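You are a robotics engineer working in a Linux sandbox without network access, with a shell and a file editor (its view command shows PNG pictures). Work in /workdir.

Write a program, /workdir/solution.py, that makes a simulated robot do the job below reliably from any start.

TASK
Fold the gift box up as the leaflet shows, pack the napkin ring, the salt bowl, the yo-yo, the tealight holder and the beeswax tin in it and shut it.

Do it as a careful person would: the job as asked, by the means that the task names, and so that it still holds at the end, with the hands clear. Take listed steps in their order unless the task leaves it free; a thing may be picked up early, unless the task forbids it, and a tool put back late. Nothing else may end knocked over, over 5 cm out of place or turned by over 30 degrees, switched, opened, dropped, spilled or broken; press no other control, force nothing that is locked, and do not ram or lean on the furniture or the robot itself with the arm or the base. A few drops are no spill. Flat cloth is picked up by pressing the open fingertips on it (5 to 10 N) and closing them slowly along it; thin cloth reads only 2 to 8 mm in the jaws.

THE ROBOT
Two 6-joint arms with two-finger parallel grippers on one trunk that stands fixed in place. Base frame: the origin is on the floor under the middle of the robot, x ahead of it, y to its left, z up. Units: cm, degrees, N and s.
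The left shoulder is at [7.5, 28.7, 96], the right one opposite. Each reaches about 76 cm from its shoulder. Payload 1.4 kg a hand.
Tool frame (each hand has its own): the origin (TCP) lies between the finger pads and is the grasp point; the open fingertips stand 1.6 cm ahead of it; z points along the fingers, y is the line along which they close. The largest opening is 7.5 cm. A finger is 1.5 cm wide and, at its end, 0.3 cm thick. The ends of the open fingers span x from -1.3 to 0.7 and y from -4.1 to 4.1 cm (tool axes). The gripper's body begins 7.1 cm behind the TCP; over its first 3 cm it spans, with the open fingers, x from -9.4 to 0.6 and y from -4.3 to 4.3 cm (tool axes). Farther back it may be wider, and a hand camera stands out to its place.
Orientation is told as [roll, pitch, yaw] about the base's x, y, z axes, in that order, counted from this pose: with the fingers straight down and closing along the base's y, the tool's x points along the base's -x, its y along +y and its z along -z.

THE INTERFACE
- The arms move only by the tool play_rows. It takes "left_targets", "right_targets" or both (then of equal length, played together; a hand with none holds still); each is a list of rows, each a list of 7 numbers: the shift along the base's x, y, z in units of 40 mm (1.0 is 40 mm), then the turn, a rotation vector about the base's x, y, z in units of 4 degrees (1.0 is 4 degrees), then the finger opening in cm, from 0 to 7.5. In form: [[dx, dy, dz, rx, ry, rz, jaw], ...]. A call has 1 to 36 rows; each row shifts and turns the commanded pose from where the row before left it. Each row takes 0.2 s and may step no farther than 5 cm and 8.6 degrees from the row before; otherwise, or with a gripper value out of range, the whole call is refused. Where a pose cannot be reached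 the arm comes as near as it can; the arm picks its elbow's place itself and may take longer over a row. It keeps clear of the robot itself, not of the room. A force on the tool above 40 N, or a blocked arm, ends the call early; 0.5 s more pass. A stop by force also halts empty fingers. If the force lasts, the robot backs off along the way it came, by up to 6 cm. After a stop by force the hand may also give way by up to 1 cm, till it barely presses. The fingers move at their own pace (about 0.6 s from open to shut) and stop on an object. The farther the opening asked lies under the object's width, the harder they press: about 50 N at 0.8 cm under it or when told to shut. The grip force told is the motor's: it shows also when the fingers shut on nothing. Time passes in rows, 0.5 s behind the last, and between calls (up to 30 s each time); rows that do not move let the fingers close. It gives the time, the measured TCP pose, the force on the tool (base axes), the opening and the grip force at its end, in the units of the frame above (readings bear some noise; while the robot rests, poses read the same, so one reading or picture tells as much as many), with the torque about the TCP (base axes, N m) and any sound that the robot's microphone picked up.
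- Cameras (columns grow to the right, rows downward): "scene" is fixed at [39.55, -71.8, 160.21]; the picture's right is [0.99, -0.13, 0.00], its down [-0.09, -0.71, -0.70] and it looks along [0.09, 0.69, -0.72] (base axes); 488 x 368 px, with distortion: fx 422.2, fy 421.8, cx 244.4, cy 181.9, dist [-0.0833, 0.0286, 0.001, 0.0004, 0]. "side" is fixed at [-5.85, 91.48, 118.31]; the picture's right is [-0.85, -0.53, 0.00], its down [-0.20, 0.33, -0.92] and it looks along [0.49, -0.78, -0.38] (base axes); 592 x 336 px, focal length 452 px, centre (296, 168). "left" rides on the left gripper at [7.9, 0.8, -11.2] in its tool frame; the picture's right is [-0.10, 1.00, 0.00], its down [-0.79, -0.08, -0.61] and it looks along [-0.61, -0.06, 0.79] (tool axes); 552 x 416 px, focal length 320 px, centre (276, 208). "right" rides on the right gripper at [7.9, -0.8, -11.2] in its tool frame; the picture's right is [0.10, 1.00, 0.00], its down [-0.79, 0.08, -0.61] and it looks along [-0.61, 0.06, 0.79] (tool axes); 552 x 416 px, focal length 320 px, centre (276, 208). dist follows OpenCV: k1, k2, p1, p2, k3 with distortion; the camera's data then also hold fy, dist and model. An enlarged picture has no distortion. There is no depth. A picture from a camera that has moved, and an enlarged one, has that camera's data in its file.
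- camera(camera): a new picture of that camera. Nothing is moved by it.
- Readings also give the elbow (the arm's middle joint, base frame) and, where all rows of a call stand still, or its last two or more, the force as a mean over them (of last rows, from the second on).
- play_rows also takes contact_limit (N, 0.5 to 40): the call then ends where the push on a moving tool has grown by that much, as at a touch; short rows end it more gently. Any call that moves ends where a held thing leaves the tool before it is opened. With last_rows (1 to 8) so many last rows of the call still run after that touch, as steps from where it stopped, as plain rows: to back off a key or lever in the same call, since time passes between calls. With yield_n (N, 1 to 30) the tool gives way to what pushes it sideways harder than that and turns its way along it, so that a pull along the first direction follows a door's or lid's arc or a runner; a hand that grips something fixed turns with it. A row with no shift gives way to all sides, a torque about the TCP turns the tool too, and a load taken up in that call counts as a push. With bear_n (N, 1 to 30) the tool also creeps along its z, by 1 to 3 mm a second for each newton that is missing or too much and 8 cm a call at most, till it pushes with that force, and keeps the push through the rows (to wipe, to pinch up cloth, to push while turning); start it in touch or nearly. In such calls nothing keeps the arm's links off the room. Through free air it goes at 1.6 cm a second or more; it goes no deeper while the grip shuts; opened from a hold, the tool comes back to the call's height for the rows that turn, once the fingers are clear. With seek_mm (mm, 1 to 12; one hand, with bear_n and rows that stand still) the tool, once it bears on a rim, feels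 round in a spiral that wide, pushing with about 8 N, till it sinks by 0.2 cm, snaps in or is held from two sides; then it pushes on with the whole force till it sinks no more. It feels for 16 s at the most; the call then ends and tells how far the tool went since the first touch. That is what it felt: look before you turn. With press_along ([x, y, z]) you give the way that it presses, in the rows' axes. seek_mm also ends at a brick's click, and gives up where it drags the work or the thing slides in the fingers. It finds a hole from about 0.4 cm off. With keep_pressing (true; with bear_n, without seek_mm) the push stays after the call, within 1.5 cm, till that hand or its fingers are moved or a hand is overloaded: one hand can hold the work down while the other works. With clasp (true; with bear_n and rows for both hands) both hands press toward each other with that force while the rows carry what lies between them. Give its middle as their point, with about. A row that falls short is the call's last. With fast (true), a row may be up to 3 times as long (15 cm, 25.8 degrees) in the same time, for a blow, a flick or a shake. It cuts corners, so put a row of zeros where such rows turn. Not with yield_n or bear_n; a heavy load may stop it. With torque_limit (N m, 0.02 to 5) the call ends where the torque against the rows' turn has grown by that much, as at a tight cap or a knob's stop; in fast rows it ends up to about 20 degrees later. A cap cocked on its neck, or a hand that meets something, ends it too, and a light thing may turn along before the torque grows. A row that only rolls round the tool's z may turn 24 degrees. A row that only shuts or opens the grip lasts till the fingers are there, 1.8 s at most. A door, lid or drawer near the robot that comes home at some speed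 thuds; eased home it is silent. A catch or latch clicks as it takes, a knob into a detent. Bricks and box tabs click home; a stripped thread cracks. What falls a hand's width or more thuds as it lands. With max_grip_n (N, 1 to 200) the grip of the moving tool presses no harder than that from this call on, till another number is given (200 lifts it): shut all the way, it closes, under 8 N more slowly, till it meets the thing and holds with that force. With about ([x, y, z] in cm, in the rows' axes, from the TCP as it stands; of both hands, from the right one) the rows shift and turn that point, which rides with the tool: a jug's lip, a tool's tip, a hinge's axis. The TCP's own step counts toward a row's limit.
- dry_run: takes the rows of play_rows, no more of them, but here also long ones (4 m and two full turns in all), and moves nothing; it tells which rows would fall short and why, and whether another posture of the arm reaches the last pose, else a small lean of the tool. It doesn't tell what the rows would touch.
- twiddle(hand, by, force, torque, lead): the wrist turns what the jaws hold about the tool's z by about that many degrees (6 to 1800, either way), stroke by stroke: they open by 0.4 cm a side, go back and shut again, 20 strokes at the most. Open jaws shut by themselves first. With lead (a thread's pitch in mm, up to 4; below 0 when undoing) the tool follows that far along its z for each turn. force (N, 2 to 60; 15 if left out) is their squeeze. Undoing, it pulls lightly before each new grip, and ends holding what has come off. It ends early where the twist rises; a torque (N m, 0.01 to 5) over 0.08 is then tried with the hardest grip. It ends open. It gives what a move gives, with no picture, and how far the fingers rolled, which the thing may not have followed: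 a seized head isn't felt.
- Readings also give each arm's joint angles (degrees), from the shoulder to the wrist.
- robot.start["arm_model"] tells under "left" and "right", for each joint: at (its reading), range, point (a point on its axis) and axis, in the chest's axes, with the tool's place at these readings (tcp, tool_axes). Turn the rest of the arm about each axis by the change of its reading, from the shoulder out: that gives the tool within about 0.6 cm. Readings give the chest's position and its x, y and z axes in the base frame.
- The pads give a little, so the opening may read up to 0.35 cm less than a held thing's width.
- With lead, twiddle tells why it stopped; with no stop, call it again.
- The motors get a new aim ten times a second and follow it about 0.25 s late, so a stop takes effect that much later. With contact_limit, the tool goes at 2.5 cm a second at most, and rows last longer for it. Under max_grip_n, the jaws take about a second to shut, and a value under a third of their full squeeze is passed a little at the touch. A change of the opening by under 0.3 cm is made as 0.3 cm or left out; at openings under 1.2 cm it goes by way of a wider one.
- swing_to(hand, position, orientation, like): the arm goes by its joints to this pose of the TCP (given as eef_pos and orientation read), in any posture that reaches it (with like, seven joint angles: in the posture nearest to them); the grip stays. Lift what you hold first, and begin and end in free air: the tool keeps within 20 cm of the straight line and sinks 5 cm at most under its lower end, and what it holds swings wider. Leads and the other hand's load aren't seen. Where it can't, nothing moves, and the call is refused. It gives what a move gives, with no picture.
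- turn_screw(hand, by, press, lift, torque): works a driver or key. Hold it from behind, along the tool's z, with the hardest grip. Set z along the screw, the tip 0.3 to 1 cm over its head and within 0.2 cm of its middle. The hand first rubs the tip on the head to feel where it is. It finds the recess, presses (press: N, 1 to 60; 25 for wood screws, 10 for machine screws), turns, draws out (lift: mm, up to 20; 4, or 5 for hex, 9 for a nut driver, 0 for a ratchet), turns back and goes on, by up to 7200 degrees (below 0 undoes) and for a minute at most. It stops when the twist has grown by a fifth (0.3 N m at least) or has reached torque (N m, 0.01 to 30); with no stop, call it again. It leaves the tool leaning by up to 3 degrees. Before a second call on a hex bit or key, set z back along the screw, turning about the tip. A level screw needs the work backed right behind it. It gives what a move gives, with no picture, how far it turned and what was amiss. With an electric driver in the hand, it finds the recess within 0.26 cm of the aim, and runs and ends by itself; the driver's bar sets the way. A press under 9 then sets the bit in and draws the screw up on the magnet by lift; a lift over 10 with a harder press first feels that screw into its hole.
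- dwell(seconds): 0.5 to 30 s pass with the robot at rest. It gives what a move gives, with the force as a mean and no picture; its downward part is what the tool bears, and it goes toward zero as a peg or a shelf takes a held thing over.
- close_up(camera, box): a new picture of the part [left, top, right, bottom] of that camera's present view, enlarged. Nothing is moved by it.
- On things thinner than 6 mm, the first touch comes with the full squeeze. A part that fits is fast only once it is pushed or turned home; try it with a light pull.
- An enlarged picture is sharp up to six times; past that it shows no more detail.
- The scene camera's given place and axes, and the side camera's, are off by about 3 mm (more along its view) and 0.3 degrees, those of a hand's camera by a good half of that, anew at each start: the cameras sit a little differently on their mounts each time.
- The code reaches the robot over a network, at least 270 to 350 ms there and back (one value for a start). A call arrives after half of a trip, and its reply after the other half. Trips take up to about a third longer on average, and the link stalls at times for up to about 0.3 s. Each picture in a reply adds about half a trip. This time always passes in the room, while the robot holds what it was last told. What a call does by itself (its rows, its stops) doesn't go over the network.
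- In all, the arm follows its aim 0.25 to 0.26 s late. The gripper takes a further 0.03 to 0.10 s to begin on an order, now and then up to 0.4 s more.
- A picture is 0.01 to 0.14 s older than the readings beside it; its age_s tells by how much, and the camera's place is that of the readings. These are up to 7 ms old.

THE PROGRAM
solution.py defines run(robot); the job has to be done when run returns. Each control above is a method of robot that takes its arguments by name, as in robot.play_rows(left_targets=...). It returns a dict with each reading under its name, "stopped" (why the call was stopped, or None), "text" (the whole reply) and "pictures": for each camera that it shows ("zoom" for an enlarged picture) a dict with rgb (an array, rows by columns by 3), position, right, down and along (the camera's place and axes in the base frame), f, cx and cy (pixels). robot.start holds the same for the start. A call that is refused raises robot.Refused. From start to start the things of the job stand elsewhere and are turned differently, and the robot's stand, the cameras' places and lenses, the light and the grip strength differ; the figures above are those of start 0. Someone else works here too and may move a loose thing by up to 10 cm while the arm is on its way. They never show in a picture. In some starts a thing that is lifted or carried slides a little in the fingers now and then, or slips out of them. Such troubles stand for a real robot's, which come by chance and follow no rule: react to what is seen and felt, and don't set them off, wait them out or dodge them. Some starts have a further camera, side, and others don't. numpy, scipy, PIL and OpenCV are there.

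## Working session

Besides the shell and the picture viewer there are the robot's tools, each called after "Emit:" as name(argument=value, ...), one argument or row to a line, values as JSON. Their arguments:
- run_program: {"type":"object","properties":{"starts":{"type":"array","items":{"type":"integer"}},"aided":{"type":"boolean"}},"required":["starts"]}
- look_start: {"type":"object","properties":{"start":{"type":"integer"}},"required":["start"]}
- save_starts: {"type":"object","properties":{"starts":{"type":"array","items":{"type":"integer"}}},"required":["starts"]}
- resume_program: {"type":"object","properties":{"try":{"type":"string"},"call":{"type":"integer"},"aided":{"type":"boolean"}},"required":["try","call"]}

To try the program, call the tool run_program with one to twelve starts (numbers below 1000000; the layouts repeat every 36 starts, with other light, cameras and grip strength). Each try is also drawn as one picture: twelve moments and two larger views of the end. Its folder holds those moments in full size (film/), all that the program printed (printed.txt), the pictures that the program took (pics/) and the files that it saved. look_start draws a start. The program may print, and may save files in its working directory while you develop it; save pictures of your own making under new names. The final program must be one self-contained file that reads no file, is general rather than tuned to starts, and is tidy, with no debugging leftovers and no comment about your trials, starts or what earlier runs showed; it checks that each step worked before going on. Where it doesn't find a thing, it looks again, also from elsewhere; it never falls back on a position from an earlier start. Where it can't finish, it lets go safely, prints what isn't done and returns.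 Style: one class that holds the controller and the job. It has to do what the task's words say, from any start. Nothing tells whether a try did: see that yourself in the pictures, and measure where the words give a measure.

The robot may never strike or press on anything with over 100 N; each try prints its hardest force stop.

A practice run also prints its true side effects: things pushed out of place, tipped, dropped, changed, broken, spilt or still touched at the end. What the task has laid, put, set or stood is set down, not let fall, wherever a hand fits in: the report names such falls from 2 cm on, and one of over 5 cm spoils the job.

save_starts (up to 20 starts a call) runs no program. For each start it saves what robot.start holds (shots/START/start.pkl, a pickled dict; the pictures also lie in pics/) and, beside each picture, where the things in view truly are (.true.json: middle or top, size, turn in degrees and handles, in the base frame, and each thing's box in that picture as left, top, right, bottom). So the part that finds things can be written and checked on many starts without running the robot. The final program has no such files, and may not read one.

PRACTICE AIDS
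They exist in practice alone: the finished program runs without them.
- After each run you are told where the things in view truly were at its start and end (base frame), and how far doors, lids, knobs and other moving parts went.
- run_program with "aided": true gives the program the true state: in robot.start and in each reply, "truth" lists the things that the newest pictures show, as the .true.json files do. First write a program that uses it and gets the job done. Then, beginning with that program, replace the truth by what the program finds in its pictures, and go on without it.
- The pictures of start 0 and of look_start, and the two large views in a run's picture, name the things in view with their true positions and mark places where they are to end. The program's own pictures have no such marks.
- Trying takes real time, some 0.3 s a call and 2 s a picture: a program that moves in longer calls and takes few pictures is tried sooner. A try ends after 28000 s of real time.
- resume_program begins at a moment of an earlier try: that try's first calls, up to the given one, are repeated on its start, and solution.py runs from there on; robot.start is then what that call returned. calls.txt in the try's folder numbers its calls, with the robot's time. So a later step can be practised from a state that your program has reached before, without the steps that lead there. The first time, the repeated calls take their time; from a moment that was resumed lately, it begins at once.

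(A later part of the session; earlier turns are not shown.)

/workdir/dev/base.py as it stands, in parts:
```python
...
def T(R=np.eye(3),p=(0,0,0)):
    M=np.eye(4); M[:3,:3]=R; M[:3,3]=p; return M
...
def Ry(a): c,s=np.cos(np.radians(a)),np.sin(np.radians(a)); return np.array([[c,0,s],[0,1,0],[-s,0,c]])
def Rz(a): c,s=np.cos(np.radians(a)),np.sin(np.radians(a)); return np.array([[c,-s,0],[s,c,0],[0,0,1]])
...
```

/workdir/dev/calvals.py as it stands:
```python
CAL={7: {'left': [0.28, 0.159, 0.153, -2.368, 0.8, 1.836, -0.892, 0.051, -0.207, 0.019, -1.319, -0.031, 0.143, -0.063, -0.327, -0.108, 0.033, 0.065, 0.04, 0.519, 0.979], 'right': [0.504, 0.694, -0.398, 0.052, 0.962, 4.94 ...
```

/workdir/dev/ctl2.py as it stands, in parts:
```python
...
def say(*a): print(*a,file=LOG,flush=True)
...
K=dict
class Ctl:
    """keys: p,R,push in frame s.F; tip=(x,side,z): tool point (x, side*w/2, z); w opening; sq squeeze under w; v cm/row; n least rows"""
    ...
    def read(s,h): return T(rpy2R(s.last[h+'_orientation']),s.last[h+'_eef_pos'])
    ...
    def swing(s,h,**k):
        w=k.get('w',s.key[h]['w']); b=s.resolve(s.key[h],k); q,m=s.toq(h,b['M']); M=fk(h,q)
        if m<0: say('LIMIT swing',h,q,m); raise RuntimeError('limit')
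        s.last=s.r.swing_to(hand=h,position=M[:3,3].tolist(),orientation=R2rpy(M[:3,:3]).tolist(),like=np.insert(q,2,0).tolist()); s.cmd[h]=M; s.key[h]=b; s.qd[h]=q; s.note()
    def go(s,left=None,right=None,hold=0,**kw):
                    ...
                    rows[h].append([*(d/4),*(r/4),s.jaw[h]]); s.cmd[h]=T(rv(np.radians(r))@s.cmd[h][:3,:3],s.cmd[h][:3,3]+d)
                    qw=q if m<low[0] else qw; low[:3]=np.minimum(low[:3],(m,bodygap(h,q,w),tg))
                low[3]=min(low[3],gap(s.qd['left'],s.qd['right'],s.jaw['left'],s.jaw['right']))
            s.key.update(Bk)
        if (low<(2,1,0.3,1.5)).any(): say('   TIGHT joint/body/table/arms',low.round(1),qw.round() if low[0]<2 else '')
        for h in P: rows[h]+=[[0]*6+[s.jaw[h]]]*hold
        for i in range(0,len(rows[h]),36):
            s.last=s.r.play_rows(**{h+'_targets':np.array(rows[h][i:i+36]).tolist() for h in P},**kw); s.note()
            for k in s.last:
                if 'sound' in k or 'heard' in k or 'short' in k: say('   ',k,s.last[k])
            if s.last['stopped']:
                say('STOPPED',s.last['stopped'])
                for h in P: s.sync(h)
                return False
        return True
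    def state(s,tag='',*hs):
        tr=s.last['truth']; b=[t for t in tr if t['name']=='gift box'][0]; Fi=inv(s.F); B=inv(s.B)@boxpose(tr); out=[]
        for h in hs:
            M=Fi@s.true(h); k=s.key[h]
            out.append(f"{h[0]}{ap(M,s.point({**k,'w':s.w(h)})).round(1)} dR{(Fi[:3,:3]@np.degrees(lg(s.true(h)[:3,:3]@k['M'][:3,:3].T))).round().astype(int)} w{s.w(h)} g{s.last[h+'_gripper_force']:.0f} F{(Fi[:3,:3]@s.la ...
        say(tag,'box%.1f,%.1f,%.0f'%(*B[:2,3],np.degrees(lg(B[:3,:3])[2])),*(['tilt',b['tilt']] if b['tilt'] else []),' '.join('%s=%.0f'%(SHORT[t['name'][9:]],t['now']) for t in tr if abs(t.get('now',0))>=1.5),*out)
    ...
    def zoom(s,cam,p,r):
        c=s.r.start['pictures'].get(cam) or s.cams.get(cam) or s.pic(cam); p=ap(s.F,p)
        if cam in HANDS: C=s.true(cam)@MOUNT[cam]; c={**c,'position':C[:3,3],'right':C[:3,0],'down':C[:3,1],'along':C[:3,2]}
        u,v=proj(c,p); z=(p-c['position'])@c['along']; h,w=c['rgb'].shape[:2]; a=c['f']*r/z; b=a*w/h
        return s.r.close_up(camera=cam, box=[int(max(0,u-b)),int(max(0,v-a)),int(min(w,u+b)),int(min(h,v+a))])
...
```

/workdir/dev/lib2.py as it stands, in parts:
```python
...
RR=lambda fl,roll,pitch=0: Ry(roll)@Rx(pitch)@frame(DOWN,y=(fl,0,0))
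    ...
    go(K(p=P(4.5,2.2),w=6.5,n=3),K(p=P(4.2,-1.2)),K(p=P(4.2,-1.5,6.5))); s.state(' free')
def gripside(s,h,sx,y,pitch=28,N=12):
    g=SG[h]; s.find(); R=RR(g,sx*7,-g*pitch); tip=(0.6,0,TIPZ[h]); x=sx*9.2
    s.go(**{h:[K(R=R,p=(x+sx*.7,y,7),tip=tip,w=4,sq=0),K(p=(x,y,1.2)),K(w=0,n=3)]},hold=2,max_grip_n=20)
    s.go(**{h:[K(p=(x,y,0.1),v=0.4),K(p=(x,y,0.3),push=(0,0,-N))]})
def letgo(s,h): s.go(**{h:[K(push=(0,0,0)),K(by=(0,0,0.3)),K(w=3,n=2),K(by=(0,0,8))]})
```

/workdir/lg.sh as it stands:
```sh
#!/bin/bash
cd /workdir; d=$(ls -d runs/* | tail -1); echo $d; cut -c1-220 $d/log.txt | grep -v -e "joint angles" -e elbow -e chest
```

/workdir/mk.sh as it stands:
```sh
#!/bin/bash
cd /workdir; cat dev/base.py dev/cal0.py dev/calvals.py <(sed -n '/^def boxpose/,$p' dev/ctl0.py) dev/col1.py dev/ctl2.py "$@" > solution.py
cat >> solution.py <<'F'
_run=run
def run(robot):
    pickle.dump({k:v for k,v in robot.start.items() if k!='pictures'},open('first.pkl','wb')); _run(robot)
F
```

Emit:
resume_program(
  try="042_start7",
  call=104,
  aided=true,
)

```text
start 7: the program ran to its end; ended at 433 s after 53 calls; force stops 0; side effects: gift box is still touched; picture: runs/043_start7/film.png
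truly, at the start (base frame, cm): gift box middle [42.7, 7.7, 74.1], turned 23.0 degrees; napkin ring middle [27.1, -15.5, 75.2], turned 51.0 degrees; gift box inside top [42.7, 7.9, 74.3], turned 23.0 degrees; salt bowl middle [35.4, -21.7, 75.2], turned -157.0 degrees; yo-yo middle [56.1, -23.1, 75.2], turned 11.0 degrees; tealight holder middle [25.9, -23.5, 75.2], turned -94.0 degrees; beeswax tin middle [42.2, -41.3, 75.0], turned 75.0 degrees; gift box left side middle [32.1, 3.1, 74.1], turned to 0.0 degrees (shut 90.0, open 0.0); gift box left front ear middle [37.0, -8.1, 74.1], turned to -0.0 degrees (shut 90.0, open 0.0); gift box left back ear middle [27.3, 14.2, 74.1], turned to 0.0 degrees (shut 90.0, open 0.0); gift box front wall middle [47.6, -3.4, 74.1], turned to -0.0 degrees (shut 90.0, open 0.0); gift box back wall middle [37.9, 18.8, 74.1], turned to -0.0 degrees (shut 90.0, open 0.0); gift box wall top middle [48.7, -6.0, 74.1], turned to -0.0 degrees (shut 90.0, open 0.0); gift box inner wall middle [49.8, -8.5, 74.1], turned to 0.0 degrees (shut 90.0, open 0.0); gift box left lid wing middle [23.5, 25.6, 74.1], turned to 0.0 degrees (shut 90.0, open 0.0); gift box right side middle [53.4, 12.3, 74.1], turned to 0.0 degrees (shut 90.0, open 0.0)
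truly, at the end (base frame, cm): gift box middle [39.0, 6.5, 74.1], turned 0.0 degrees; napkin ring middle [27.1, -15.5, 75.2], turned 51.0 degrees; gift box inside top [39.0, 6.7, 74.3], turned 0.0 degrees; salt bowl middle [35.4, -21.7, 75.2], turned -157.0 degrees; yo-yo middle [56.1, -23.1, 75.2], turned 11.0 degrees; tealight holder middle [25.9, -23.5, 75.2], turned -94.0 degrees; beeswax tin middle [42.2, -41.3, 75.0], turned 75.0 degrees; gift box left back ear middle [32.2, 15.8, 77.0], turned to 91.4 degrees (shut 90.0, open 0.0); gift box back wall middle [39.0, 18.6, 74.2], turned to 0.0 degrees (shut 90.0, open 0.0); gift box right back ear middle [45.9, 15.9, 77.1], turned to 89.6 degrees (shut 90.0, open 0.0); gift box right side middle [48.6, 6.5, 76.6], turned to 79.4 degrees (shut 90.0, open 0.0); gift box left side middle [29.5, 6.5, 76.6], turned to 80.8 degrees (shut 90.0, open 0.0); gift box left front ear middle [32.4, -2.9, 77.0], turned to 88.9 degrees (shut 90.0, open 0.0); gift box right front ear middle [45.8, -3.0, 77.1], turned to 84.8 degrees (shut 90.0, open 0.0); gift box front wall middle [39.1, -5.6, 74.1], turned to -0.0 degrees (shut 90.0, open 0.0); gift box wall top middle [39.1, -8.4, 74.2], turned to 4.3 degrees (shut 90.0, open 0.0)
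truly, parts that move: gift box left side turns from 90 (shut) to 0 (open) degrees: 0 at the start, 0 to 83.7 on the way, 80.8 at the end; gift box left front ear turns from 90 (shut) to 0 (open) degrees: -0 at the start, -1.3 to 161.6 on the way, 88.9 at the end; gift box left back ear turns from 90 (shut) to 0 (open) degrees: 0 at the start, -1.1 to 164.9 on the way, 91.4 at the end; gift box front wall turns from 90 (shut) to 0 (open) degrees: -0 at the start, -0 to 0.4 on the way, -0 at the end; gift box back wall turns from 90 (shut) to 0 (open) degrees: -0 at the start, -0.2 to 0.1 on the way, 0 at the end; gift box wall top turns from 90 (shut) to 0 (open) degrees: -0 at the start, -0.1 to 19.6 on the way, 4.3 at the end; gift box inner wall turns from 90 (shut) to 0 (open) degrees: 0 at the start, -2.8 to 13.8 on the way, -1.5 at the end; gift box left lid wing turns from 90 (shut) to 0 (open) degrees: 0 at the start, 0 to 0.1 on the way, 0.1 at the end
```

```bash
cd /workdir && ./lg.sh
```

```text
runs/043_start7
IN m5.2 r1 p0 bit:0/6.8/8/1.9 22:0/4.8/0/1.5 box0.1,-0.2,-0 RFE=85 LFE=89 LS=81 RS=79 LBE=92 RBE=90
IN m5.2 r1 p0 bit:0/6.9/9/2.0 22:1/5.1/0/1.6 box0.0,-0.2,0 WT=2 RFE=85 LFE=89 RS=79 LS=81 LBE=92 RBE=90
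IN m5.2 r1 p0 bit:1/6.8/6/2.0 22:2/5.2/0/1.5 box0.1,-0.3,-0 WT=2 RFE=85 LFE=89 LS=81 RS=79 LBE=92 RBE=90
IN m5.2 r1 p0 bit:2/6.7/12/1.8 22:32/6.0/6/1.7 box-0.0,-0.2,0 WT=3 RFE=85 LFE=89 LS=81 RS=79 LBE=92 RBE=90
IN m5.2 r1 p0 bit:2/6.9/9/1.9 22:4/4.6/0/1.7 box0.6,-0.1,-1 WT=4 LFE=89 RFE=85 LS=81 RS=79 LBE=92 RBE=90
IN m5.2 r1 p0 bit:5/6.7/8/1.8 22:2/5.0/0/1.4 box0.0,-0.1,0 WT=4 LFE=89 RFE=85 LS=81 RS=79 LBE=92 RBE=90
IN m5.2 r1 p0 bit:2/6.8/7/1.9 22:33/6.1/6/1.8 box-0.0,-0.2,0 WT=4 RFE=85 LFE=89 LS=81 RS=79 LBE=91 RBE=90
IN m5.2 r1 p0 bit:4/6.8/8/1.9 22:4/5.5/0/1.4 box0.1,-0.1,0 WT=5 RFE=85 LFE=89 LS=81 RS=79 LBE=91 RBE=90
-8.5,1.0 box0.0,0.0,-0 IW=-3 WT=2 LBE=91 RBE=90 RS=79 LS=81 LFE=89 r[-9.9  0.1  0.5] dR[ 1  3 -1] w0.0 g42 F[-6  0  1]
-6.5,1.4 box0.0,0.1,-0 IW=-2 WT=4 LBE=91 RBE=90 RS=79 LS=81 LFE=89 r[-6.6  0.1  1.2] dR[0 1 0] w0.0 g42 F[ 0 -2 -2]
-4.5,2.0 box0.0,0.1,-0 WT=4 IW=-2 LFE=89 RFE=85 LBE=91 RBE=90 RS=79 r[-4.5 -0.   1.8] dR[0 0 0] w0.0 g42 F[ 0  0 -1]
-2.8,3.3 box0.0,0.1,-0 WT=4 IW=-2 LFE=89 RFE=85 LBE=91 RBE=90 RS=79 r[-2.8  0.1  3.3] dR[0 0 0] w0.0 g42 F[-1  0 -1]
-0.5,4.2 box0.0,0.1,-0 WT=4 RFE=85 LFE=89 IW=-2 LBE=91 RBE=90 RS=79 r[-0.5 -0.   4.3] dR[0 0 0] w0.0 g42 F[-1  0  1]
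-0.3,8.3 box0.0,0.1,-0 WT=4 IW=-2 LFE=89 LBE=91 RFE=85 RBE=90 RS=79 r[-0.3  0.2  8.2] dR[0 0 0] w5.99 g0 F[0 2 1]
2.5,8.0 box0.0,0.1,-0 RFE=85 LFE=89 WT=4 LBE=91 RBE=90 RS=79 LS=81 r[2.5 0.1 8. ] dR[0 0 0] w5.99 g0 F[-1  3  0]
4.0,5.7 box0.0,0.1,-0 LFE=89 RFE=85 WT=4 LBE=91 RBE=90 RS=79 LS=81 r[4.  0.1 5.7] dR[0 0 0] w5.99 g0 F[-2  4  0]
3.7,3.5 box0.0,0.1,-0 RFE=85 LFE=89 WT=4 LBE=91 RBE=90 RS=79 LS=81 r[ 3.8 -0.1  3.6] dR[0 0 0] w4.51 g0 F[ 2 -3 -1]
2.8,2.0 box0.0,0.1,-0 RFE=85 LFE=89 WT=4 IW=-2 LBE=91 RBE=90 RS=79 r[ 2.9 -0.   1.9] dR[0 0 0] w3.21 g0 F[ 3 -3 -1]
closing box0.0,0.1,-0 WT=4 LFE=89 RFE=85 IW=-2 LBE=91 RBE=90 RS=79 r[0.8 0.  1.4] dR[0 0 0] w1.11 g0 F[1 0 1]
closed box0.0,0.1,-0 WT=4 LFE=89 RFE=85 IW=-2 LBE=91 RBE=90 RS=79 r[0.3 0.  1.6] dR[0 0 0] w0.0 g0 F[ 0  1 -1]
time_s: 430.0
left_eef_pos: [39.1, 9.54, 75.73]
left_orientation: [-2.2, -24.6, -90.3]
left_contact_force: [-0.1, 0.1, 17.3]
left_mean force: [-0.4, 0.29, 17.48]
left_ft_torque: [-0.01, -0.01, 0.01]
left_gripper_width: 6.94
left_gripper_force: 0.0
free box0.0,0.1,-0 LBE=91 RBE=90 RS=79 LS=81 LFE=89 RFE=85 WT=4 r[2.1 0.1 9.5] dR[0 0 0] w4.0 g0 F[-1  2 -1]
```

```bash
cd /workdir
cat > dev/f5.py <<'E'
def run(robot):
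    s=Ctl(robot,CAL[7]); h='right'; go=lambda *k,**kw: s.go(**{h:list(k)},**kw); R=lambda r: RR(1,r)
    gripside(s,'left',-1,3); B=s.B; FW=B@T(Rz(90),(0,-9.65,0)); hold=K(R=RR(1,-7,-28),p=(-9.2,3,0.3),v=0.8)
    s.F=FW; s.swing(h,R=R(-45),p=(-13,3,7),tip=(0,1,1.55)); go(K(R=R(-50),p=(-12.5,3,2),w=0),K(p=(-12,3,1),v=0.5))
    s.go(left=K(push=(0,0,0))); s.F=B@T(Ry(13),(9.15,0,0))@T(p=(-9.15,0,0)); s.go(left=hold); s.state('lifted','left')
    s.F=FW; go(K(p=(-9,3,1),v=0.7)); s.state('under',h)
    s.F=B; s.go(left=[{**hold,'v':0.5},K(push=(0,0,-16))]); s.F=FW; s.state('down',h)
    for x,z,r,w in ((-6.5,1.4,-50,0),(-4.5,2,-45,0),(-2.8,3.3,-40,0),(-0.5,4.2,-25,0),(-0.3,8.3,-25,6),(2.5,8,-20,6),(4,5.7,-15,6),(3.7,3.5,-5,4.4),(2.8,2,0,3.1)):
        go(K(R=R(r),p=(x,0,z),w=w,v=0.8)); s.state('%.1f,%.1f'%(x,z),h)
    s.zoom('scene',(0,0,3),10)
    go(K(p=(0.9,0,1.5),w=1.1,n=5),max_grip_n=25); s.state('closing',h)
    go(K(sq=2),hold=4); s.state('closed',h)
    go(K(w=4,sq=0,p=(2.3,0,1.5),n=2),K(by=(0,0,8))); s.state('free',h); s.F=B; letgo(s,'left'); s.zoom('scene',(0,-5,3),12)
E
./mk.sh dev/lib2.py dev/f5.py; python3 mock.py 7 43 | tail
```

```text
mock ok 23 calls
```

Emit:
resume_program(
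  try="042_start7",
  call=104,
  aided=true,
)

```text
start 7: the program ran to its end; ended at 357 s after 24 calls; force stops 0; side effects: none; picture: runs/044_start7/film.png
truly, at the start (base frame, cm): gift box middle [42.7, 7.7, 74.1], turned 23.0 degrees; napkin ring middle [27.1, -15.5, 75.2], turned 51.0 degrees; gift box inside top [42.7, 7.9, 74.3], turned 23.0 degrees; salt bowl middle [35.4, -21.7, 75.2], turned -157.0 degrees; yo-yo middle [56.1, -23.1, 75.2], turned 11.0 degrees; tealight holder middle [25.9, -23.5, 75.2], turned -94.0 degrees; beeswax tin middle [42.2, -41.3, 75.0], turned 75.0 degrees; gift box left side middle [32.1, 3.1, 74.1], turned to 0.0 degrees (shut 90.0, open 0.0); gift box left front ear middle [37.0, -8.1, 74.1], turned to -0.0 degrees (shut 90.0, open 0.0); gift box left back ear middle [27.3, 14.2, 74.1], turned to 0.0 degrees (shut 90.0, open 0.0); gift box front wall middle [47.6, -3.4, 74.1], turned to -0.0 degrees (shut 90.0, open 0.0); gift box back wall middle [37.9, 18.8, 74.1], turned to -0.0 degrees (shut 90.0, open 0.0); gift box wall top middle [48.7, -6.0, 74.1], turned to -0.0 degrees (shut 90.0, open 0.0); gift box inner wall middle [49.8, -8.5, 74.1], turned to 0.0 degrees (shut 90.0, open 0.0); gift box left lid wing middle [23.5, 25.6, 74.1], turned to 0.0 degrees (shut 90.0, open 0.0); gift box right side middle [53.4, 12.3, 74.1], turned to 0.0 degrees (shut 90.0, open 0.0)
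truly, at the end (base frame, cm): gift box middle [38.9, 8.2, 74.2], turned 1.0 degrees; napkin ring middle [27.1, -15.5, 75.2], turned 51.0 degrees; gift box inside top [38.9, 8.3, 74.3], turned 1.0 degrees; salt bowl middle [35.4, -21.7, 75.2], turned -157.0 degrees; yo-yo middle [56.1, -23.1, 75.2], turned 11.0 degrees; tealight holder middle [25.9, -23.5, 75.2], turned -94.0 degrees; beeswax tin middle [42.2, -41.3, 75.0], turned 75.0 degrees; gift box left side middle [29.4, 8.0, 76.6], turned to 81.1 degrees (shut 90.0, open 0.0); gift box left front ear middle [32.4, -1.3, 77.0], turned to 89.5 degrees (shut 90.0, open 0.0); gift box left back ear middle [31.9, 17.2, 77.0], turned to 92.1 degrees (shut 90.0, open 0.0); gift box inner wall middle [39.2, -8.4, 76.6], turned to 44.5 degrees (shut 90.0, open 0.0); gift box front wall middle [39.1, -4.0, 74.3], turned to 4.5 degrees (shut 90.0, open 0.0); gift box right front ear middle [45.8, -1.3, 77.1], turned to 84.5 degrees (shut 90.0, open 0.0); gift box wall top middle [39.2, -6.7, 74.6], turned to 6.4 degrees (shut 90.0, open 0.0); gift box right side middle [48.5, 8.3, 76.6], turned to 79.2 degrees (shut 90.0, open 0.0); gift box back wall middle [38.7, 20.3, 74.2], turned to 0.0 degrees (shut 90.0, open 0.0)
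truly, parts that move: gift box left side turns from 90 (shut) to 0 (open) degrees: 0 at the start, 0 to 86.9 on the way, 81.1 at the end; gift box left front ear turns from 90 (shut) to 0 (open) degrees: -0 at the start, -0 to 89.6 on the way, 89.5 at the end; gift box left back ear turns from 90 (shut) to 0 (open) degrees: 0 at the start, 0 to 92.2 on the way, 92.1 at the end; gift box front wall turns from 90 (shut) to 0 (open) degrees: -0 at the start, -0 to 7.2 on the way, 4.5 at the end; gift box back wall turns from 90 (shut) to 0 (open) degrees: -0 at the start, -1.2 to 0.3 on the way, 0 at the end; gift box wall top turns from 90 (shut) to 0 (open) degrees: -0 at the start, -0.1 to 19.6 on the way, 6.4 at the end; gift box inner wall turns from 90 (shut) to 0 (open) degrees: 0 at the start, 0 to 85.6 on the way, 44.5 at the end; gift box left lid wing turns from 90 (shut) to 0 (open) degrees: 0 at the start, 0 to 0.1 on the way, 0.1 at the end
```

```bash
cd /workdir && ./lg.sh | sed -E 's/ [LR]BE=[0-9]+//g'
```

```text
runs/044_start7
lifted box0.6,-0.0,-0 tilt 9 LS=86 LFE=90 RFE=85 l[-9.   3.1  0.4] dR[0 0 0] w0.24 g28 F[-2  0  0]
under box0.5,0.2,-0 tilt 9 LS=87 LFE=90 RFE=85 r[-9.5  3.   0.8] dR[ 0  1 -1] w0.0 g13 F[-1  0  0]
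down box0.3,0.1,0 LS=83 IW=3 WT=4 FW=7 LFE=90 RFE=85 r[-9.4  3.   0.8] dR[ 0  1 -1] w0.0 g13 F[-2 -1  0]
-6.5,1.4 box0.7,0.6,2 LS=82 IW=4 WT=4 FW=5 LFE=90 RFE=85 r[-9.   1.9  0.3] dR[ 6  5 -2] w0.0 g13 F[-12   4   6]
-4.5,2.0 box0.8,0.8,3 LS=82 IW=8 WT=8 LFE=90 RFE=85 r[-8.8  1.5  0.4] dR[ 5  8 -3] w0.0 g12 F[-19   3   7]
-2.8,3.3 box1.2,2.2,7 LS=81 IW=13 WT=13 FW=2 LFE=90 RFE=85 r[-7.3 -0.1  1.3] dR[ 1  9 -3] w0.0 g13 F[-13  -1   2]
-0.5,4.2 box1.2,2.2,7 LS=81 IW=86 WT=20 FW=7 LFE=90 RFE=85 r[-2.6  0.3  3.6] dR[1 4 0] w0.0 g13 F[-6  2  2]
-0.3,8.3 box1.2,2.2,7 LS=81 IW=45 WT=6 LFE=90 FW=5 RFE=85 r[-0.4  0.1  8.1] dR[0 0 0] w6.02 g0 F[0 0 0]
2.5,8.0 box1.3,2.2,7 LS=81 LFE=90 IW=45 FW=5 WT=6 RFE=85 r[2.6 0.1 8. ] dR[0 0 0] w6.02 g0 F[-2  2  0]
4.0,5.7 box1.3,2.1,7 LS=81 LFE=90 FW=5 IW=45 WT=6 RFE=85 RS=79 r[ 3.9 -0.   5.8] dR[0 0 0] w6.02 g0 F[-1  3  0]
3.7,3.5 box1.3,2.1,7 LS=81 LFE=90 FW=5 WT=6 IW=45 RFE=85 RS=79 r[3.8 0.  3.5] dR[0 0 0] w4.51 g0 F[-2  2  0]
2.8,2.0 box1.3,2.1,7 LS=81 LFE=90 FW=5 WT=6 IW=45 RFE=85 RS=79 r[2.9 0.  2. ] dR[0 0 0] w3.32 g0 F[-3  4  1]
closing box1.3,2.1,7 LS=81 FW=5 LFE=90 WT=6 IW=45 RFE=85 RS=79 r[0.8 0.  1.2] dR[0 0 0] w1.11 g0 F[ 0 -1  1]
closed box1.3,2.1,6 LS=81 FW=5 LFE=90 WT=6 IW=45 RFE=85 RS=79 r[ 0.2 -0.   1.4] dR[0 0 0] w0.0 g0 F[1 0 0]
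free box1.3,2.1,6 LS=81 LFE=90 IW=45 FW=5 WT=6 RFE=85 r[ 2.3 -0.1  9.4] dR[0 0 0] w4.0 g0 F[ 2 -1  1]
```

```bash
cd /workdir
python3 - <<'E'
s=open('/workdir/dev/f5.py').read()
s=s.replace("R(-50),p=(-12.5,3,2)","R(-58),p=(-12.5,3,2)").replace("Ry(13)","Ry(18)").replace("p=(-9,3,1),v=0.7","p=(-8.3,3,1),v=0.7")
s=s.replace("s.F=B; s.go(left=[{**hold","go(K(p=(-7.9,1.5,3),v=0.7)); s.F=B; s.go(left=[{**hold")
s=s.replace("(-6.5,1.4,-50,0),(-4.5,2,-45,0),(-2.8,3.3,-40,0),(-0.5,4.2,-25,0)","(-6.6,4.8,-52,0),(-4.8,6.5,-45,0),(-2.6,7.7,-35,3)")
open('/workdir/dev/f5.py','w').write(s)
E
./mk.sh dev/lib2.py dev/f5.py; python3 mock.py 7 43 | tail
```

```text
mock ok 23 calls
```

Emit:
resume_program(
  try="042_start7",
  call=104,
  aided=true,
)

```text
start 7: the program ran to its end; ended at 357 s after 24 calls; force stops 0; side effects: gift box inner is still touched; picture: runs/045_start7/film.png
truly, at the start (base frame, cm): gift box middle [42.7, 7.7, 74.1], turned 23.0 degrees; napkin ring middle [27.1, -15.5, 75.2], turned 51.0 degrees; gift box inside top [42.7, 7.9, 74.3], turned 23.0 degrees; salt bowl middle [35.4, -21.7, 75.2], turned -157.0 degrees; yo-yo middle [56.1, -23.1, 75.2], turned 11.0 degrees; tealight holder middle [25.9, -23.5, 75.2], turned -94.0 degrees; beeswax tin middle [42.2, -41.3, 75.0], turned 75.0 degrees; gift box left side middle [32.1, 3.1, 74.1], turned to 0.0 degrees (shut 90.0, open 0.0); gift box left front ear middle [37.0, -8.1, 74.1], turned to -0.0 degrees (shut 90.0, open 0.0); gift box left back ear middle [27.3, 14.2, 74.1], turned to 0.0 degrees (shut 90.0, open 0.0); gift box front wall middle [47.6, -3.4, 74.1], turned to -0.0 degrees (shut 90.0, open 0.0); gift box back wall middle [37.9, 18.8, 74.1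], turned to -0.0 degrees (shut 90.0, open 0.0); gift box wall top middle [48.7, -6.0, 74.1], turned to -0.0 degrees (shut 90.0, open 0.0); gift box inner wall middle [49.8, -8.5, 74.1], turned to 0.0 degrees (shut 90.0, open 0.0); gift box left lid wing middle [23.5, 25.6, 74.1], turned to 0.0 degrees (shut 90.0, open 0.0); gift box right side middle [53.4, 12.3, 74.1], turned to 0.0 degrees (shut 90.0, open 0.0)
truly, at the end (base frame, cm): gift box middle [39.4, 8.9, 74.2], turned 1.0 degrees; napkin ring middle [27.1, -15.5, 75.2], turned 51.0 degrees; gift box inside top [39.4, 9.1, 74.3], turned 1.0 degrees; salt bowl middle [35.3, -21.7, 75.2], turned -157.0 degrees; yo-yo middle [56.1, -23.1, 75.2], turned 11.0 degrees; tealight holder middle [25.9, -23.5, 75.2], turned -94.0 degrees; beeswax tin middle [42.2, -41.3, 75.0], turned 75.0 degrees; gift box inner wall middle [39.6, -0.8, 81.5], turned to 2.7 degrees (shut 90.0, open 0.0); gift box wall top middle [39.6, -2.1, 79.1], turned to 44.9 degrees (shut 90.0, open 0.0); gift box left side middle [29.9, 8.7, 76.6], turned to 81.1 degrees (shut 90.0, open 0.0); gift box front wall middle [39.6, -1.5, 76.5], turned to 71.8 degrees (shut 90.0, open 0.0); gift box left front ear middle [32.9, -0.6, 77.0], turned to 89.6 degrees (shut 90.0, open 0.0); gift box left back ear middle [32.4, 18.0, 77.0], turned to 92.1 degrees (shut 90.0, open 0.0); gift box right front ear middle [46.3, -0.5, 77.1], turned to 85.1 degrees (shut 90.0, open 0.0); gift box back wall middle [39.2, 21.0, 74.2], turned to -0.0 degrees (shut 90.0, open 0.0); gift box right side middle [49.0, 9.1, 76.6], turned to 79.4 degrees (shut 90.0, open 0.0)
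truly, parts that move: gift box left side turns from 90 (shut) to 0 (open) degrees: 0 at the start, 0 to 87.2 on the way, 81.1 at the end; gift box left front ear turns from 90 (shut) to 0 (open) degrees: -0 at the start, -0 to 130.6 on the way, 89.6 at the end; gift box left back ear turns from 90 (shut) to 0 (open) degrees: 0 at the start, 0 to 92.2 on the way, 92.1 at the end; gift box front wall turns from 90 (shut) to 0 (open) degrees: -0 at the start, -0 to 94.9 on the way, 71.8 at the end; gift box back wall turns from 90 (shut) to 0 (open) degrees: -0 at the start, -0.7 to 0.3 on the way, -0 at the end; gift box wall top turns from 90 (shut) to 0 (open) degrees: -0 at the start, -0.1 to 69.2 on the way, 44.9 at the end; gift box inner wall turns from 90 (shut) to 0 (open) degrees: 0 at the start, 0 to 12 on the way, 2.7 at the end; gift box left lid wing turns from 90 (shut) to 0 (open) degrees: 0 at the start, 0 to 0.1 on the way, 0.1 at the end
```

```bash
cd /workdir && ./lg.sh | sed -E 's/ [LR]BE=[0-9]+//g'
```

```text
runs/045_start7
lifted box0.8,-0.0,-1 tilt 13 LS=87 LFE=90 RFE=85 l[-9.1  3.1  0.4] dR[0 0 0] w0.24 g28 F[0 0 0]
under box0.7,0.0,-0 tilt 14 LS=87 LFE=90 RFE=85 r[-8.4  3.1  1. ] dR[0 0 0] w0.0 g24 F[-1  0  0]
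down box1.2,-0.2,1 tilt 1 LS=82 IW=7 WT=8 FW=17 LFE=90 RFE=85 r[-8.1  1.8  2.6] dR[1 1 0] w0.0 g24 F[-1  0 -2]
-6.6,4.8 box1.3,-0.1,2 LS=81 IW=8 WT=9 FW=26 LFE=90 RFE=85 r[-7.2  1.1  4.1] dR[2 1 0] w0.0 g24 F[-3  2 -2]
-4.8,6.5 box1.3,-0.1,2 LS=81 IW=6 WT=8 FW=43 LFE=90 RFE=85 r[-5.5  0.6  5.8] dR[2 2 0] w0.0 g25 F[-2 -1 -2]
-2.6,7.7 box1.3,-0.1,2 LS=81 IW=6 WT=7 FW=63 LFE=90 RFE=85 r[-3.4  0.7  7.1] dR[2 2 0] w3.02 g0 F[-3  1  0]
-0.3,8.3 box1.3,-0.1,2 LS=81 IW=4 WT=5 FW=82 LFE=90 RFE=88 r[-1.   0.7  7.9] dR[2 2 0] w5.97 g0 F[-2  4  0]
2.5,8.0 box1.4,-0.1,2 LS=81 IW=8 WT=11 FW=93 LFE=112 RFE=106 r[1.  0.8 7.8] dR[2 3 0] w5.97 g0 F[-5  2  1]
4.0,5.7 box1.4,-0.1,2 LS=81 WT=50 IW=12 FW=95 LFE=131 RFE=119 RS=78 r[2.8 0.9 6.4] dR[2 1 0] w5.97 g0 F[-4  2  4]
3.7,3.5 box1.4,-0.1,2 LS=81 WT=59 IW=12 FW=94 LFE=124 RFE=116 RS=79 r[2.9 0.8 5.9] dR[2 0 0] w4.35 g0 F[-2 -1  9]
2.8,2.0 box1.4,-0.1,2 LS=81 WT=64 IW=12 FW=94 LFE=119 RFE=118 RS=81 r[2.9 0.9 5.6] dR[ 2 -1  0] w3.05 g0 F[-5  4 14]
closing box1.4,-0.1,2 LS=82 IW=12 WT=67 FW=93 LFE=120 RFE=118 RS=82 r[2.6 0.7 5.5] dR[ 1 -4  0] w1.13 g0 F[ 1  1 14]
closed box1.4,-0.1,2 IW=12 LS=82 WT=69 FW=91 LFE=118 RFE=116 RS=82 r[2.5 0.7 5.5] dR[ 1 -6  0] w0.0 g3 F[ 1  2 13]
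free box1.4,-0.1,2 LS=81 IW=3 WT=45 FW=79 LFE=90 RFE=87 RS=80 r[1.8 0.3 9.4] dR[0 1 0] w4.0 g0 F[ 1 -1  0]
```

```bash
cd /workdir
sed -i 's/def gripside(s,h,sx,y,pitch=28,N=12):/def gripside(s,h,sx,y,pitch=28,N=12,lean=7):/; s/R=RR(g,sx\*7,/R=RR(g,sx*lean,/' dev/lib2.py
cat > dev/f5.py <<'E'
def run(robot):
    s=Ctl(robot,CAL[7]); h='right'; go=lambda *k,**kw: s.go(**{h:list(k)},**kw); R=lambda r: RR(1,r)
    gripside(s,'left',-1,3); B=s.B; FW=B@T(Rz(90),(0,-9.65,0))
    s.F=FW; s.swing(h,R=R(-45),p=(-13,0,7),tip=(0,1,1.55)); go(K(R=R(-55),p=(-12.5,0,2),w=0),K(p=(-12,0,1.2),v=0.5))
    s.F=B; s.go(left=[K(push=(0,0,0)),K(p=(-9.2,3,5),R=RR(1,-10,-28),v=0.8)]); s.state('lifted','left')
    s.F=FW; go(K(p=(-8,0,1.2),v=0.7),K(p=(-7.6,0,3),v=0.7)); s.state('under',h)
    s.F=B; s.go(left=[K(p=(-9.2,3,0.2),v=0.5),K(p=(-9.15,3,0.3),R=RR(1,1,-28),push=(0,0,-16))]); s.F=FW; s.state('down',h)
    go(*[K(R=R(r),p=(x,0,z),w=w,v=0.8) for x,z,r,w in ((-6.6,4.8,-52,0),(-4.8,6.5,-45,0),(-2.6,7.7,-35,3),(-0.3,8.3,-25,6))])
    for x,z,r,w,F,t in ((2.7,7.8,-20,6,(3,0,-2),0),(4,5.3,-15,6,(0,0,-4),0),(4,5.2,-15,6,(0,0,-4),25),(3.7,3.5,-5,4.4,(-1,0,-4),0),(2.8,2,0,3.1,(0,0,-3),0)):
        go(K(R=R(r),p=(x,0,z),w=w,v=0.8,push=F),hold=t); s.state('%.1f,%.1f'%(x,z),h)
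    s.zoom('scene',(0,0,3),10)
    go(K(p=(0.9,0,1.5),w=1.1,n=5),max_grip_n=25); s.state('closing',h)
    go(K(sq=2),hold=4); s.state('closed',h)
    go(K(w=4,sq=0,p=(2.3,0,1.5),n=2,push=(0,0,0)),K(by=(0,0,8))); s.state('free',h); s.F=B; letgo(s,'left'); s.zoom('scene',(0,-5,3),12)
E
./mk.sh dev/lib2.py dev/f5.py; python3 mock.py 7 43 | tail
```

```text
mock ok 19 calls
```

Emit:
resume_program(
  try="042_start7",
  call=104,
  aided=true,
)

```text
start 7: the program ran to its end; ended at 356 s after 20 calls; force stops 0; side effects: none; picture: runs/046_start7/film.png
truly, at the start (base frame, cm): gift box middle [42.7, 7.7, 74.1], turned 23.0 degrees; napkin ring middle [27.1, -15.5, 75.2], turned 51.0 degrees; gift box inside top [42.7, 7.9, 74.3], turned 23.0 degrees; salt bowl middle [35.4, -21.7, 75.2], turned -157.0 degrees; yo-yo middle [56.1, -23.1, 75.2], turned 11.0 degrees; tealight holder middle [25.9, -23.5, 75.2], turned -94.0 degrees; beeswax tin middle [42.2, -41.3, 75.0], turned 75.0 degrees; gift box left side middle [32.1, 3.1, 74.1], turned to 0.0 degrees (shut 90.0, open 0.0); gift box left front ear middle [37.0, -8.1, 74.1], turned to -0.0 degrees (shut 90.0, open 0.0); gift box left back ear middle [27.3, 14.2, 74.1], turned to 0.0 degrees (shut 90.0, open 0.0); gift box front wall middle [47.6, -3.4, 74.1], turned to -0.0 degrees (shut 90.0, open 0.0); gift box back wall middle [37.9, 18.8, 74.1], turned to -0.0 degrees (shut 90.0, open 0.0); gift box wall top middle [48.7, -6.0, 74.1], turned to -0.0 degrees (shut 90.0, open 0.0); gift box inner wall middle [49.8, -8.5, 74.1], turned to 0.0 degrees (shut 90.0, open 0.0); gift box left lid wing middle [23.5, 25.6, 74.1], turned to 0.0 degrees (shut 90.0, open 0.0); gift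 box right side middle [53.4, 12.3, 74.1], turned to 0.0 degrees (shut 90.0, open 0.0)
truly, at the end (base frame, cm): gift box middle [38.6, 8.2, 74.2], turned 1.0 degrees; napkin ring middle [27.1, -15.5, 75.2], turned 51.0 degrees; gift box inside top [38.6, 8.4, 74.3], turned 1.0 degrees; salt bowl middle [35.4, -21.7, 75.2], turned -157.0 degrees; yo-yo middle [56.1, -23.1, 75.2], turned 11.0 degrees; tealight holder middle [25.9, -23.5, 75.2], turned -94.0 degrees; beeswax tin middle [42.2, -41.3, 75.0], turned 75.0 degrees; gift box inner wall middle [38.8, -2.4, 80.2], turned to 31.2 degrees (shut 90.0, open 0.0); gift box wall top middle [38.9, -4.3, 78.4], turned to 56.0 degrees (shut 90.0, open 0.0); gift box left side middle [29.1, 8.1, 76.6], turned to 81.1 degrees (shut 90.0, open 0.0); gift box front wall middle [38.8, -2.9, 76.1], turned to 52.0 degrees (shut 90.0, open 0.0); gift box left front ear middle [32.2, -1.2, 77.0], turned to 89.5 degrees (shut 90.0, open 0.0); gift box left back ear middle [31.6, 17.3, 77.0], turned to 92.2 degrees (shut 90.0, open 0.0); gift box right front ear middle [45.5, -1.2, 77.1], turned to 84.8 degrees (shut 90.0, open 0.0); gift box right side middle [48.2, 8.4, 76.6], turned to 79.4 degrees (shut 90.0, open 0.0); gift box back wall middle [38.4, 20.4, 74.2], turned to 0.1 degrees (shut 90.0, open 0.0)
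truly, parts that move: gift box left side turns from 90 (shut) to 0 (open) degrees: 0 at the start, 0 to 91.9 on the way, 81.1 at the end; gift box left front ear turns from 90 (shut) to 0 (open) degrees: -0 at the start, -0 to 108.5 on the way, 89.5 at the end; gift box left back ear turns from 90 (shut) to 0 (open) degrees: 0 at the start, 0 to 92.2 on the way, 92.2 at the end; gift box front wall turns from 90 (shut) to 0 (open) degrees: -0 at the start, -0 to 91.2 on the way, 52 at the end; gift box back wall turns from 90 (shut) to 0 (open) degrees: -0 at the start, -1.9 to 0.4 on the way, 0.1 at the end; gift box wall top turns from 90 (shut) to 0 (open) degrees: -0 at the start, -0.1 to 98.3 on the way, 56 at the end; gift box inner wall turns from 90 (shut) to 0 (open) degrees: 0 at the start, 0 to 60.5 on the way, 31.2 at the end; gift box left lid wing turns from 90 (shut) to 0 (open) degrees: 0 at the start, 0 to 0.1 on the way, 0.1 at the end
```

```bash
cd /workdir && ./lg.sh | sed -E 's/ [LR]BE=[0-9]+//g'
```

```text
runs/046_start7
lifted box0.4,-0.0,0 tilt 11 LS=69 LFE=90 RFE=85 l[-9.   3.   5.3] dR[0 0 0] w0.24 g29 F[ 1  0 -1]
under box0.1,0.8,1 tilt 10 IW=3 LS=71 WT=4 FW=8 LFE=90 RFE=85 BW=-2 r[-8.3 -0.3  2.5] dR[-1  1 -1] w0.0 g15 F[-3 -3 -3]
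down box0.5,0.5,1 tilt 1 IW=6 LS=92 WT=7 FW=12 LFE=90 RFE=85 r[-8.3 -0.3  2.5] dR[-1  1 -1] w0.0 g16 F[-3 -1 -1]
2.7,7.8 box0.5,0.5,1 LS=91 WT=19 IW=12 FW=91 LFE=100 RFE=93 RS=79 r[2.1 0.1 7.9] dR[0 1 0] w5.99 g0 F[-5  2  3]
4.0,5.3 box0.5,0.5,1 WT=48 LS=91 IW=24 FW=91 LFE=108 RFE=98 RS=81 r[3.4 0.1 6.2] dR[1 1 0] w6.02 g0 F[-3  1  7]
4.0,5.2 box0.5,0.5,1 WT=61 LS=91 IW=22 FW=91 LFE=107 RFE=99 RS=84 r[3.6 0.1 5.7] dR[1 1 0] w6.02 g0 F[-3  0  6]
3.7,3.5 box0.5,0.5,1 WT=88 LS=91 IW=22 FW=91 LFE=92 RFE=94 RS=89 r[3.6 0.1 4.3] dR[0 0 0] w4.54 g0 F[0 0 5]
2.8,2.0 box0.5,0.5,1 WT=98 IW=30 FW=91 LS=91 LFE=92 RFE=92 RS=90 r[ 3.7 -0.1  3. ] dR[ 0 -2  0] w3.29 g3 F[-1  2  7]
closing box0.5,0.5,1 WT=97 IW=60 FW=90 LS=91 LFE=90 RFE=90 RS=90 r[ 2.2 -0.1  2.8] dR[-1 -2  0] w1.73 g27 F[ 2 -4  7]
closed box0.5,0.5,1 WT=98 IW=60 FW=89 LS=91 LFE=90 RFE=90 RS=90 r[ 2.1 -0.1  2.8] dR[-1 -2  0] w1.73 g26 F[0 1 8]
free box0.5,0.5,1 LS=91 IW=31 WT=56 FW=52 LFE=90 RFE=85 RS=79 r[2.4 0.1 9.5] dR[1 0 0] w4.05 g0 F[ 0 -1  0]
```

```bash
cd /workdir && python3 - <<'E'
s=open('/workdir/dev/f5.py').read()
s=s.replace("(4,5.3,-15,6,(0,0,-4),0),(4,5.2,-15,6,(0,0,-4),25),(3.7,3.5,-5,4.4,(-1,0,-4),0),(2.8,2,0,3.1,(0,0,-3),0)","(4,5.2,-15,6,(1,0,-6),10),(3.8,3.4,-5,4.4,(0,0,-6),0),(3.4,2,0,3.7,(0,0,-6),0),(3,1,0,3.2,(0,0,-6),0)")
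s=s.replace("go(K(p=(0.9,0,1.5),w=1.1,n=5),max_grip_n=25); s.state('closing',h)","for G in (15,25,35,50): go(K(p=(1.2,0,1),w=1.4,sq=2,n=3,push=(0,0,-3)),max_grip_n=G,hold=3); s.state('closing',h)")
s=s.replace("p=(-9.2,3,5),R=RR(1,-10,-28)","p=(-9.2,3,4.5),R=RR(1,-17,-28)")
open('/workdir/dev/f5.py','w').write(s)
E
./mk.sh dev/lib2.py dev/f5.py; python3 mock.py 7 43 | tail
```

```text
mock ok 22 calls
```

Emit:
resume_program(
  try="042_start7",
  call=104,
  aided=true,
)

```text
start 7: the program ran to its end; ended at 360 s after 23 calls; force stops 0; side effects: none; picture: runs/047_start7/film.png
truly, at the start (base frame, cm): gift box middle [42.7, 7.7, 74.1], turned 23.0 degrees; napkin ring middle [27.1, -15.5, 75.2], turned 51.0 degrees; gift box inside top [42.7, 7.9, 74.3], turned 23.0 degrees; salt bowl middle [35.4, -21.7, 75.2], turned -157.0 degrees; yo-yo middle [56.1, -23.1, 75.2], turned 11.0 degrees; tealight holder middle [25.9, -23.5, 75.2], turned -94.0 degrees; beeswax tin middle [42.2, -41.3, 75.0], turned 75.0 degrees; gift box left side middle [32.1, 3.1, 74.1], turned to 0.0 degrees (shut 90.0, open 0.0); gift box left front ear middle [37.0, -8.1, 74.1], turned to -0.0 degrees (shut 90.0, open 0.0); gift box left back ear middle [27.3, 14.2, 74.1], turned to 0.0 degrees (shut 90.0, open 0.0); gift box front wall middle [47.6, -3.4, 74.1], turned to -0.0 degrees (shut 90.0, open 0.0); gift box back wall middle [37.9, 18.8, 74.1], turned to -0.0 degrees (shut 90.0, open 0.0); gift box wall top middle [48.7, -6.0, 74.1], turned to -0.0 degrees (shut 90.0, open 0.0); gift box inner wall middle [49.8, -8.5, 74.1], turned to 0.0 degrees (shut 90.0, open 0.0); gift box left lid wing middle [23.5, 25.6, 74.1], turned to 0.0 degrees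 (shut 90.0, open 0.0); gift box right side middle [53.4, 12.3, 74.1], turned to 0.0 degrees (shut 90.0, open 0.0)
truly, at the end (base frame, cm): gift box middle [38.5, 8.4, 74.2], turned 1.0 degrees; napkin ring middle [27.1, -15.5, 75.2], turned 51.0 degrees; gift box inside top [38.5, 8.6, 74.3], turned 1.0 degrees; salt bowl middle [35.3, -21.7, 75.2], turned -157.0 degrees; yo-yo middle [56.1, -23.1, 75.2], turned 11.0 degrees; tealight holder middle [25.9, -23.5, 75.2], turned -94.0 degrees; beeswax tin middle [42.2, -41.3, 75.0], turned 75.0 degrees; gift box wall top middle [38.6, -0.9, 79.1], turned to 76.0 degrees (shut 90.0, open 0.0); gift box left side middle [29.4, 8.3, 76.6], turned to 91.5 degrees (shut 90.0, open 0.0); gift box inner wall middle [38.6, -0.5, 76.8], turned to 102.9 degrees (shut 90.0, open 0.0); gift box front wall middle [38.6, -1.2, 76.6], turned to 89.6 degrees (shut 90.0, open 0.0); gift box left front ear middle [32.5, -1.0, 76.5], turned to 89.6 degrees (shut 90.0, open 0.0); gift box left back ear middle [32.0, 17.6, 76.5], turned to 92.2 degrees (shut 90.0, open 0.0); gift box right front ear middle [44.9, -0.8, 76.7], turned to 89.6 degrees (shut 90.0, open 0.0); gift box right side middle [47.7, 8.6, 76.6], turned to 88.5 degrees (shut 90.0, open 0.0); gift box back wall middle [38.3, 20.6, 74.1], turned to -0.0 degrees (shut 90.0, open 0.0)
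truly, parts that move: gift box left side turns from 90 (shut) to 0 (open) degrees: 0 at the start, 0 to 91.9 on the way, 91.5 at the end; gift box left front ear turns from 90 (shut) to 0 (open) degrees: -0 at the start, -0 to 105.1 on the way, 89.6 at the end; gift box left back ear turns from 90 (shut) to 0 (open) degrees: 0 at the start, 0 to 92.2 on the way, 92.2 at the end; gift box front wall turns from 90 (shut) to 0 (open) degrees: -0 at the start, -0 to 91.1 on the way, 89.6 at the end; gift box back wall turns from 90 (shut) to 0 (open) degrees: -0 at the start, -2 to 0.1 on the way, -0 at the end; gift box wall top turns from 90 (shut) to 0 (open) degrees: -0 at the start, -0.1 to 97.7 on the way, 76 at the end; gift box inner wall turns from 90 (shut) to 0 (open) degrees: 0 at the start, 0 to 109.1 on the way, 102.9 at the end; gift box left lid wing turns from 90 (shut) to 0 (open) degrees: 0 at the start, 0 to 0.1 on the way, 0.1 at the end
```

```bash
cd /workdir && ./lg.sh | sed -E 's/ [LR]BE=[0-9]+//g'
```

```text
runs/047_start7
lifted box0.4,0.1,-0 tilt 9 LS=64 LFE=90 RFE=85 l[-9.1  3.1  4.6] dR[0 1 0] w0.24 g24 F[ 0  0 -1]
under box0.1,1.2,1 tilt 7 LS=67 IW=3 WT=4 FW=7 LFE=90 RFE=85 BW=-2 r[-8.4 -0.3  2.4] dR[-1  1 -1] w0.0 g42 F[-2  0 -1]
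down box0.3,0.9,2 LS=92 IW=5 WT=6 FW=11 LFE=90 RFE=85 r[-8.4 -0.3  2.4] dR[-1  1 -1] w0.0 g43 F[-2  0 -1]
2.7,7.8 box0.3,0.9,2 LS=92 IW=11 WT=14 FW=91 LFE=99 RFE=93 RS=79 r[2.2 0.2 7.9] dR[1 0 0] w5.97 g0 F[-5  2  3]
4.0,5.2 box0.3,0.9,2 WT=61 LS=92 IW=22 FW=91 LFE=105 RFE=98 RS=84 r[3.9 0.2 5.6] dR[1 0 0] w5.99 g0 F[-1  1  6]
3.8,3.4 box0.3,0.9,2 WT=81 LS=92 IW=26 FW=91 LFE=96 RFE=96 RS=89 r[4.  0.2 4.5] dR[0 0 0] w4.81 g0 F[1 0 7]
3.4,2.0 box0.3,0.9,2 IW=47 FW=89 WT=98 LS=92 LFE=90 RFE=91 RS=90 r[4.1 0.  1.7] dR[ 0 -1  0] w3.73 g0 F[-2  3  5]
3.0,1.0 box0.3,0.9,2 IW=54 FW=89 LS=92 WT=97 LFE=90 RFE=90 RS=90 r[ 3.9 -0.1  0.3] dR[ 0 -2  0] w3.21 g3 F[ 4 -2  4]
closing box0.3,0.9,1 IW=63 FW=89 LS=92 WT=97 LFE=90 RFE=90 RS=90 r[ 3.2 -0.1  0.3] dR[-1 -3  0] w2.57 g12 F[ 3 -2 -2]
closing box0.3,0.8,2 IW=85 FW=89 LS=92 WT=81 LFE=90 RFE=90 RS=89 r[ 2.7 -0.1  0.4] dR[-1 -3  0] w2.0 g21 F[ 3 -4  0]
closing box0.3,0.8,2 FW=90 IW=106 LS=92 WT=70 LFE=90 RFE=90 RS=89 r[ 1.9 -0.1  0.4] dR[ 0 -2  0] w1.19 g30 F[0 0 0]
closing box0.3,0.8,2 FW=90 IW=108 LS=92 WT=70 LFE=90 RFE=90 RS=88 r[ 1.8 -0.1  0.4] dR[ 0 -2  0] w1.11 g55 F[ 0 -1 -1]
closed box0.3,0.8,2 FW=90 IW=109 LS=92 WT=69 LFE=90 RFE=90 RS=88 r[ 1.7 -0.1  0.4] dR[ 0 -2  0] w1.03 g55 F[ 0 -1  0]
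free box0.4,0.7,1 LS=92 WT=75 IW=104 FW=90 LFE=90 RFE=90 RS=88 r[2.3 0.1 9.5] dR[ 1 -1  0] w3.97 g0 F[ 0  2 -1]
```

```bash
cd /workdir && tail -9 runs/047_start7/calls.txt | cut -c1-100
python3 - <<'E'
s=open('/workdir/dev/ctl2.py').read()
s=s.replace("""            for k in s.last:
                if 'sound' in k or 'heard' in k or 'short' in k: say('   ',k,s.last[k])""","""            for l in s.last.get('text','').splitlines():
                if not l.startswith(('left_','right_','time_s','chest','truth')): say('   >',l[:150])""")
open('/workdir/dev/ctl2.py','w').write(s)
s=open('/workdir/dev/f5.py').read()
s=s.replace("s.state('free',h); s.F=B;","""s.state('free',h)
    go(K(w=0,p=(0.33,0,7),tip=(0,0,1.55)),K(p=(0.33,0,5.1),v=0.4))
    for F in (6,12,20): go(K(push=(0,0,-F)),hold=3); s.state('press',h)
    go(K(push=(0,0,0)),K(by=(0,-3,4))); s.state('free',h); s.F=B;""")
open('/workdir/dev/f5.py','w').write(s)
E
./mk.sh dev/lib2.py dev/f5.py; python3 mock.py 7 43 | tail -3
```

```text
119 343.0 s close_up
120 345.2 s play_rows
121 347.5 s play_rows
122 349.6 s play_rows
123 351.7 s play_rows
124 353.6 s play_rows
125 355.6 s play_rows
126 359.4 s play_rows
127 359.8 s close_up
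mock ok 27 calls
```

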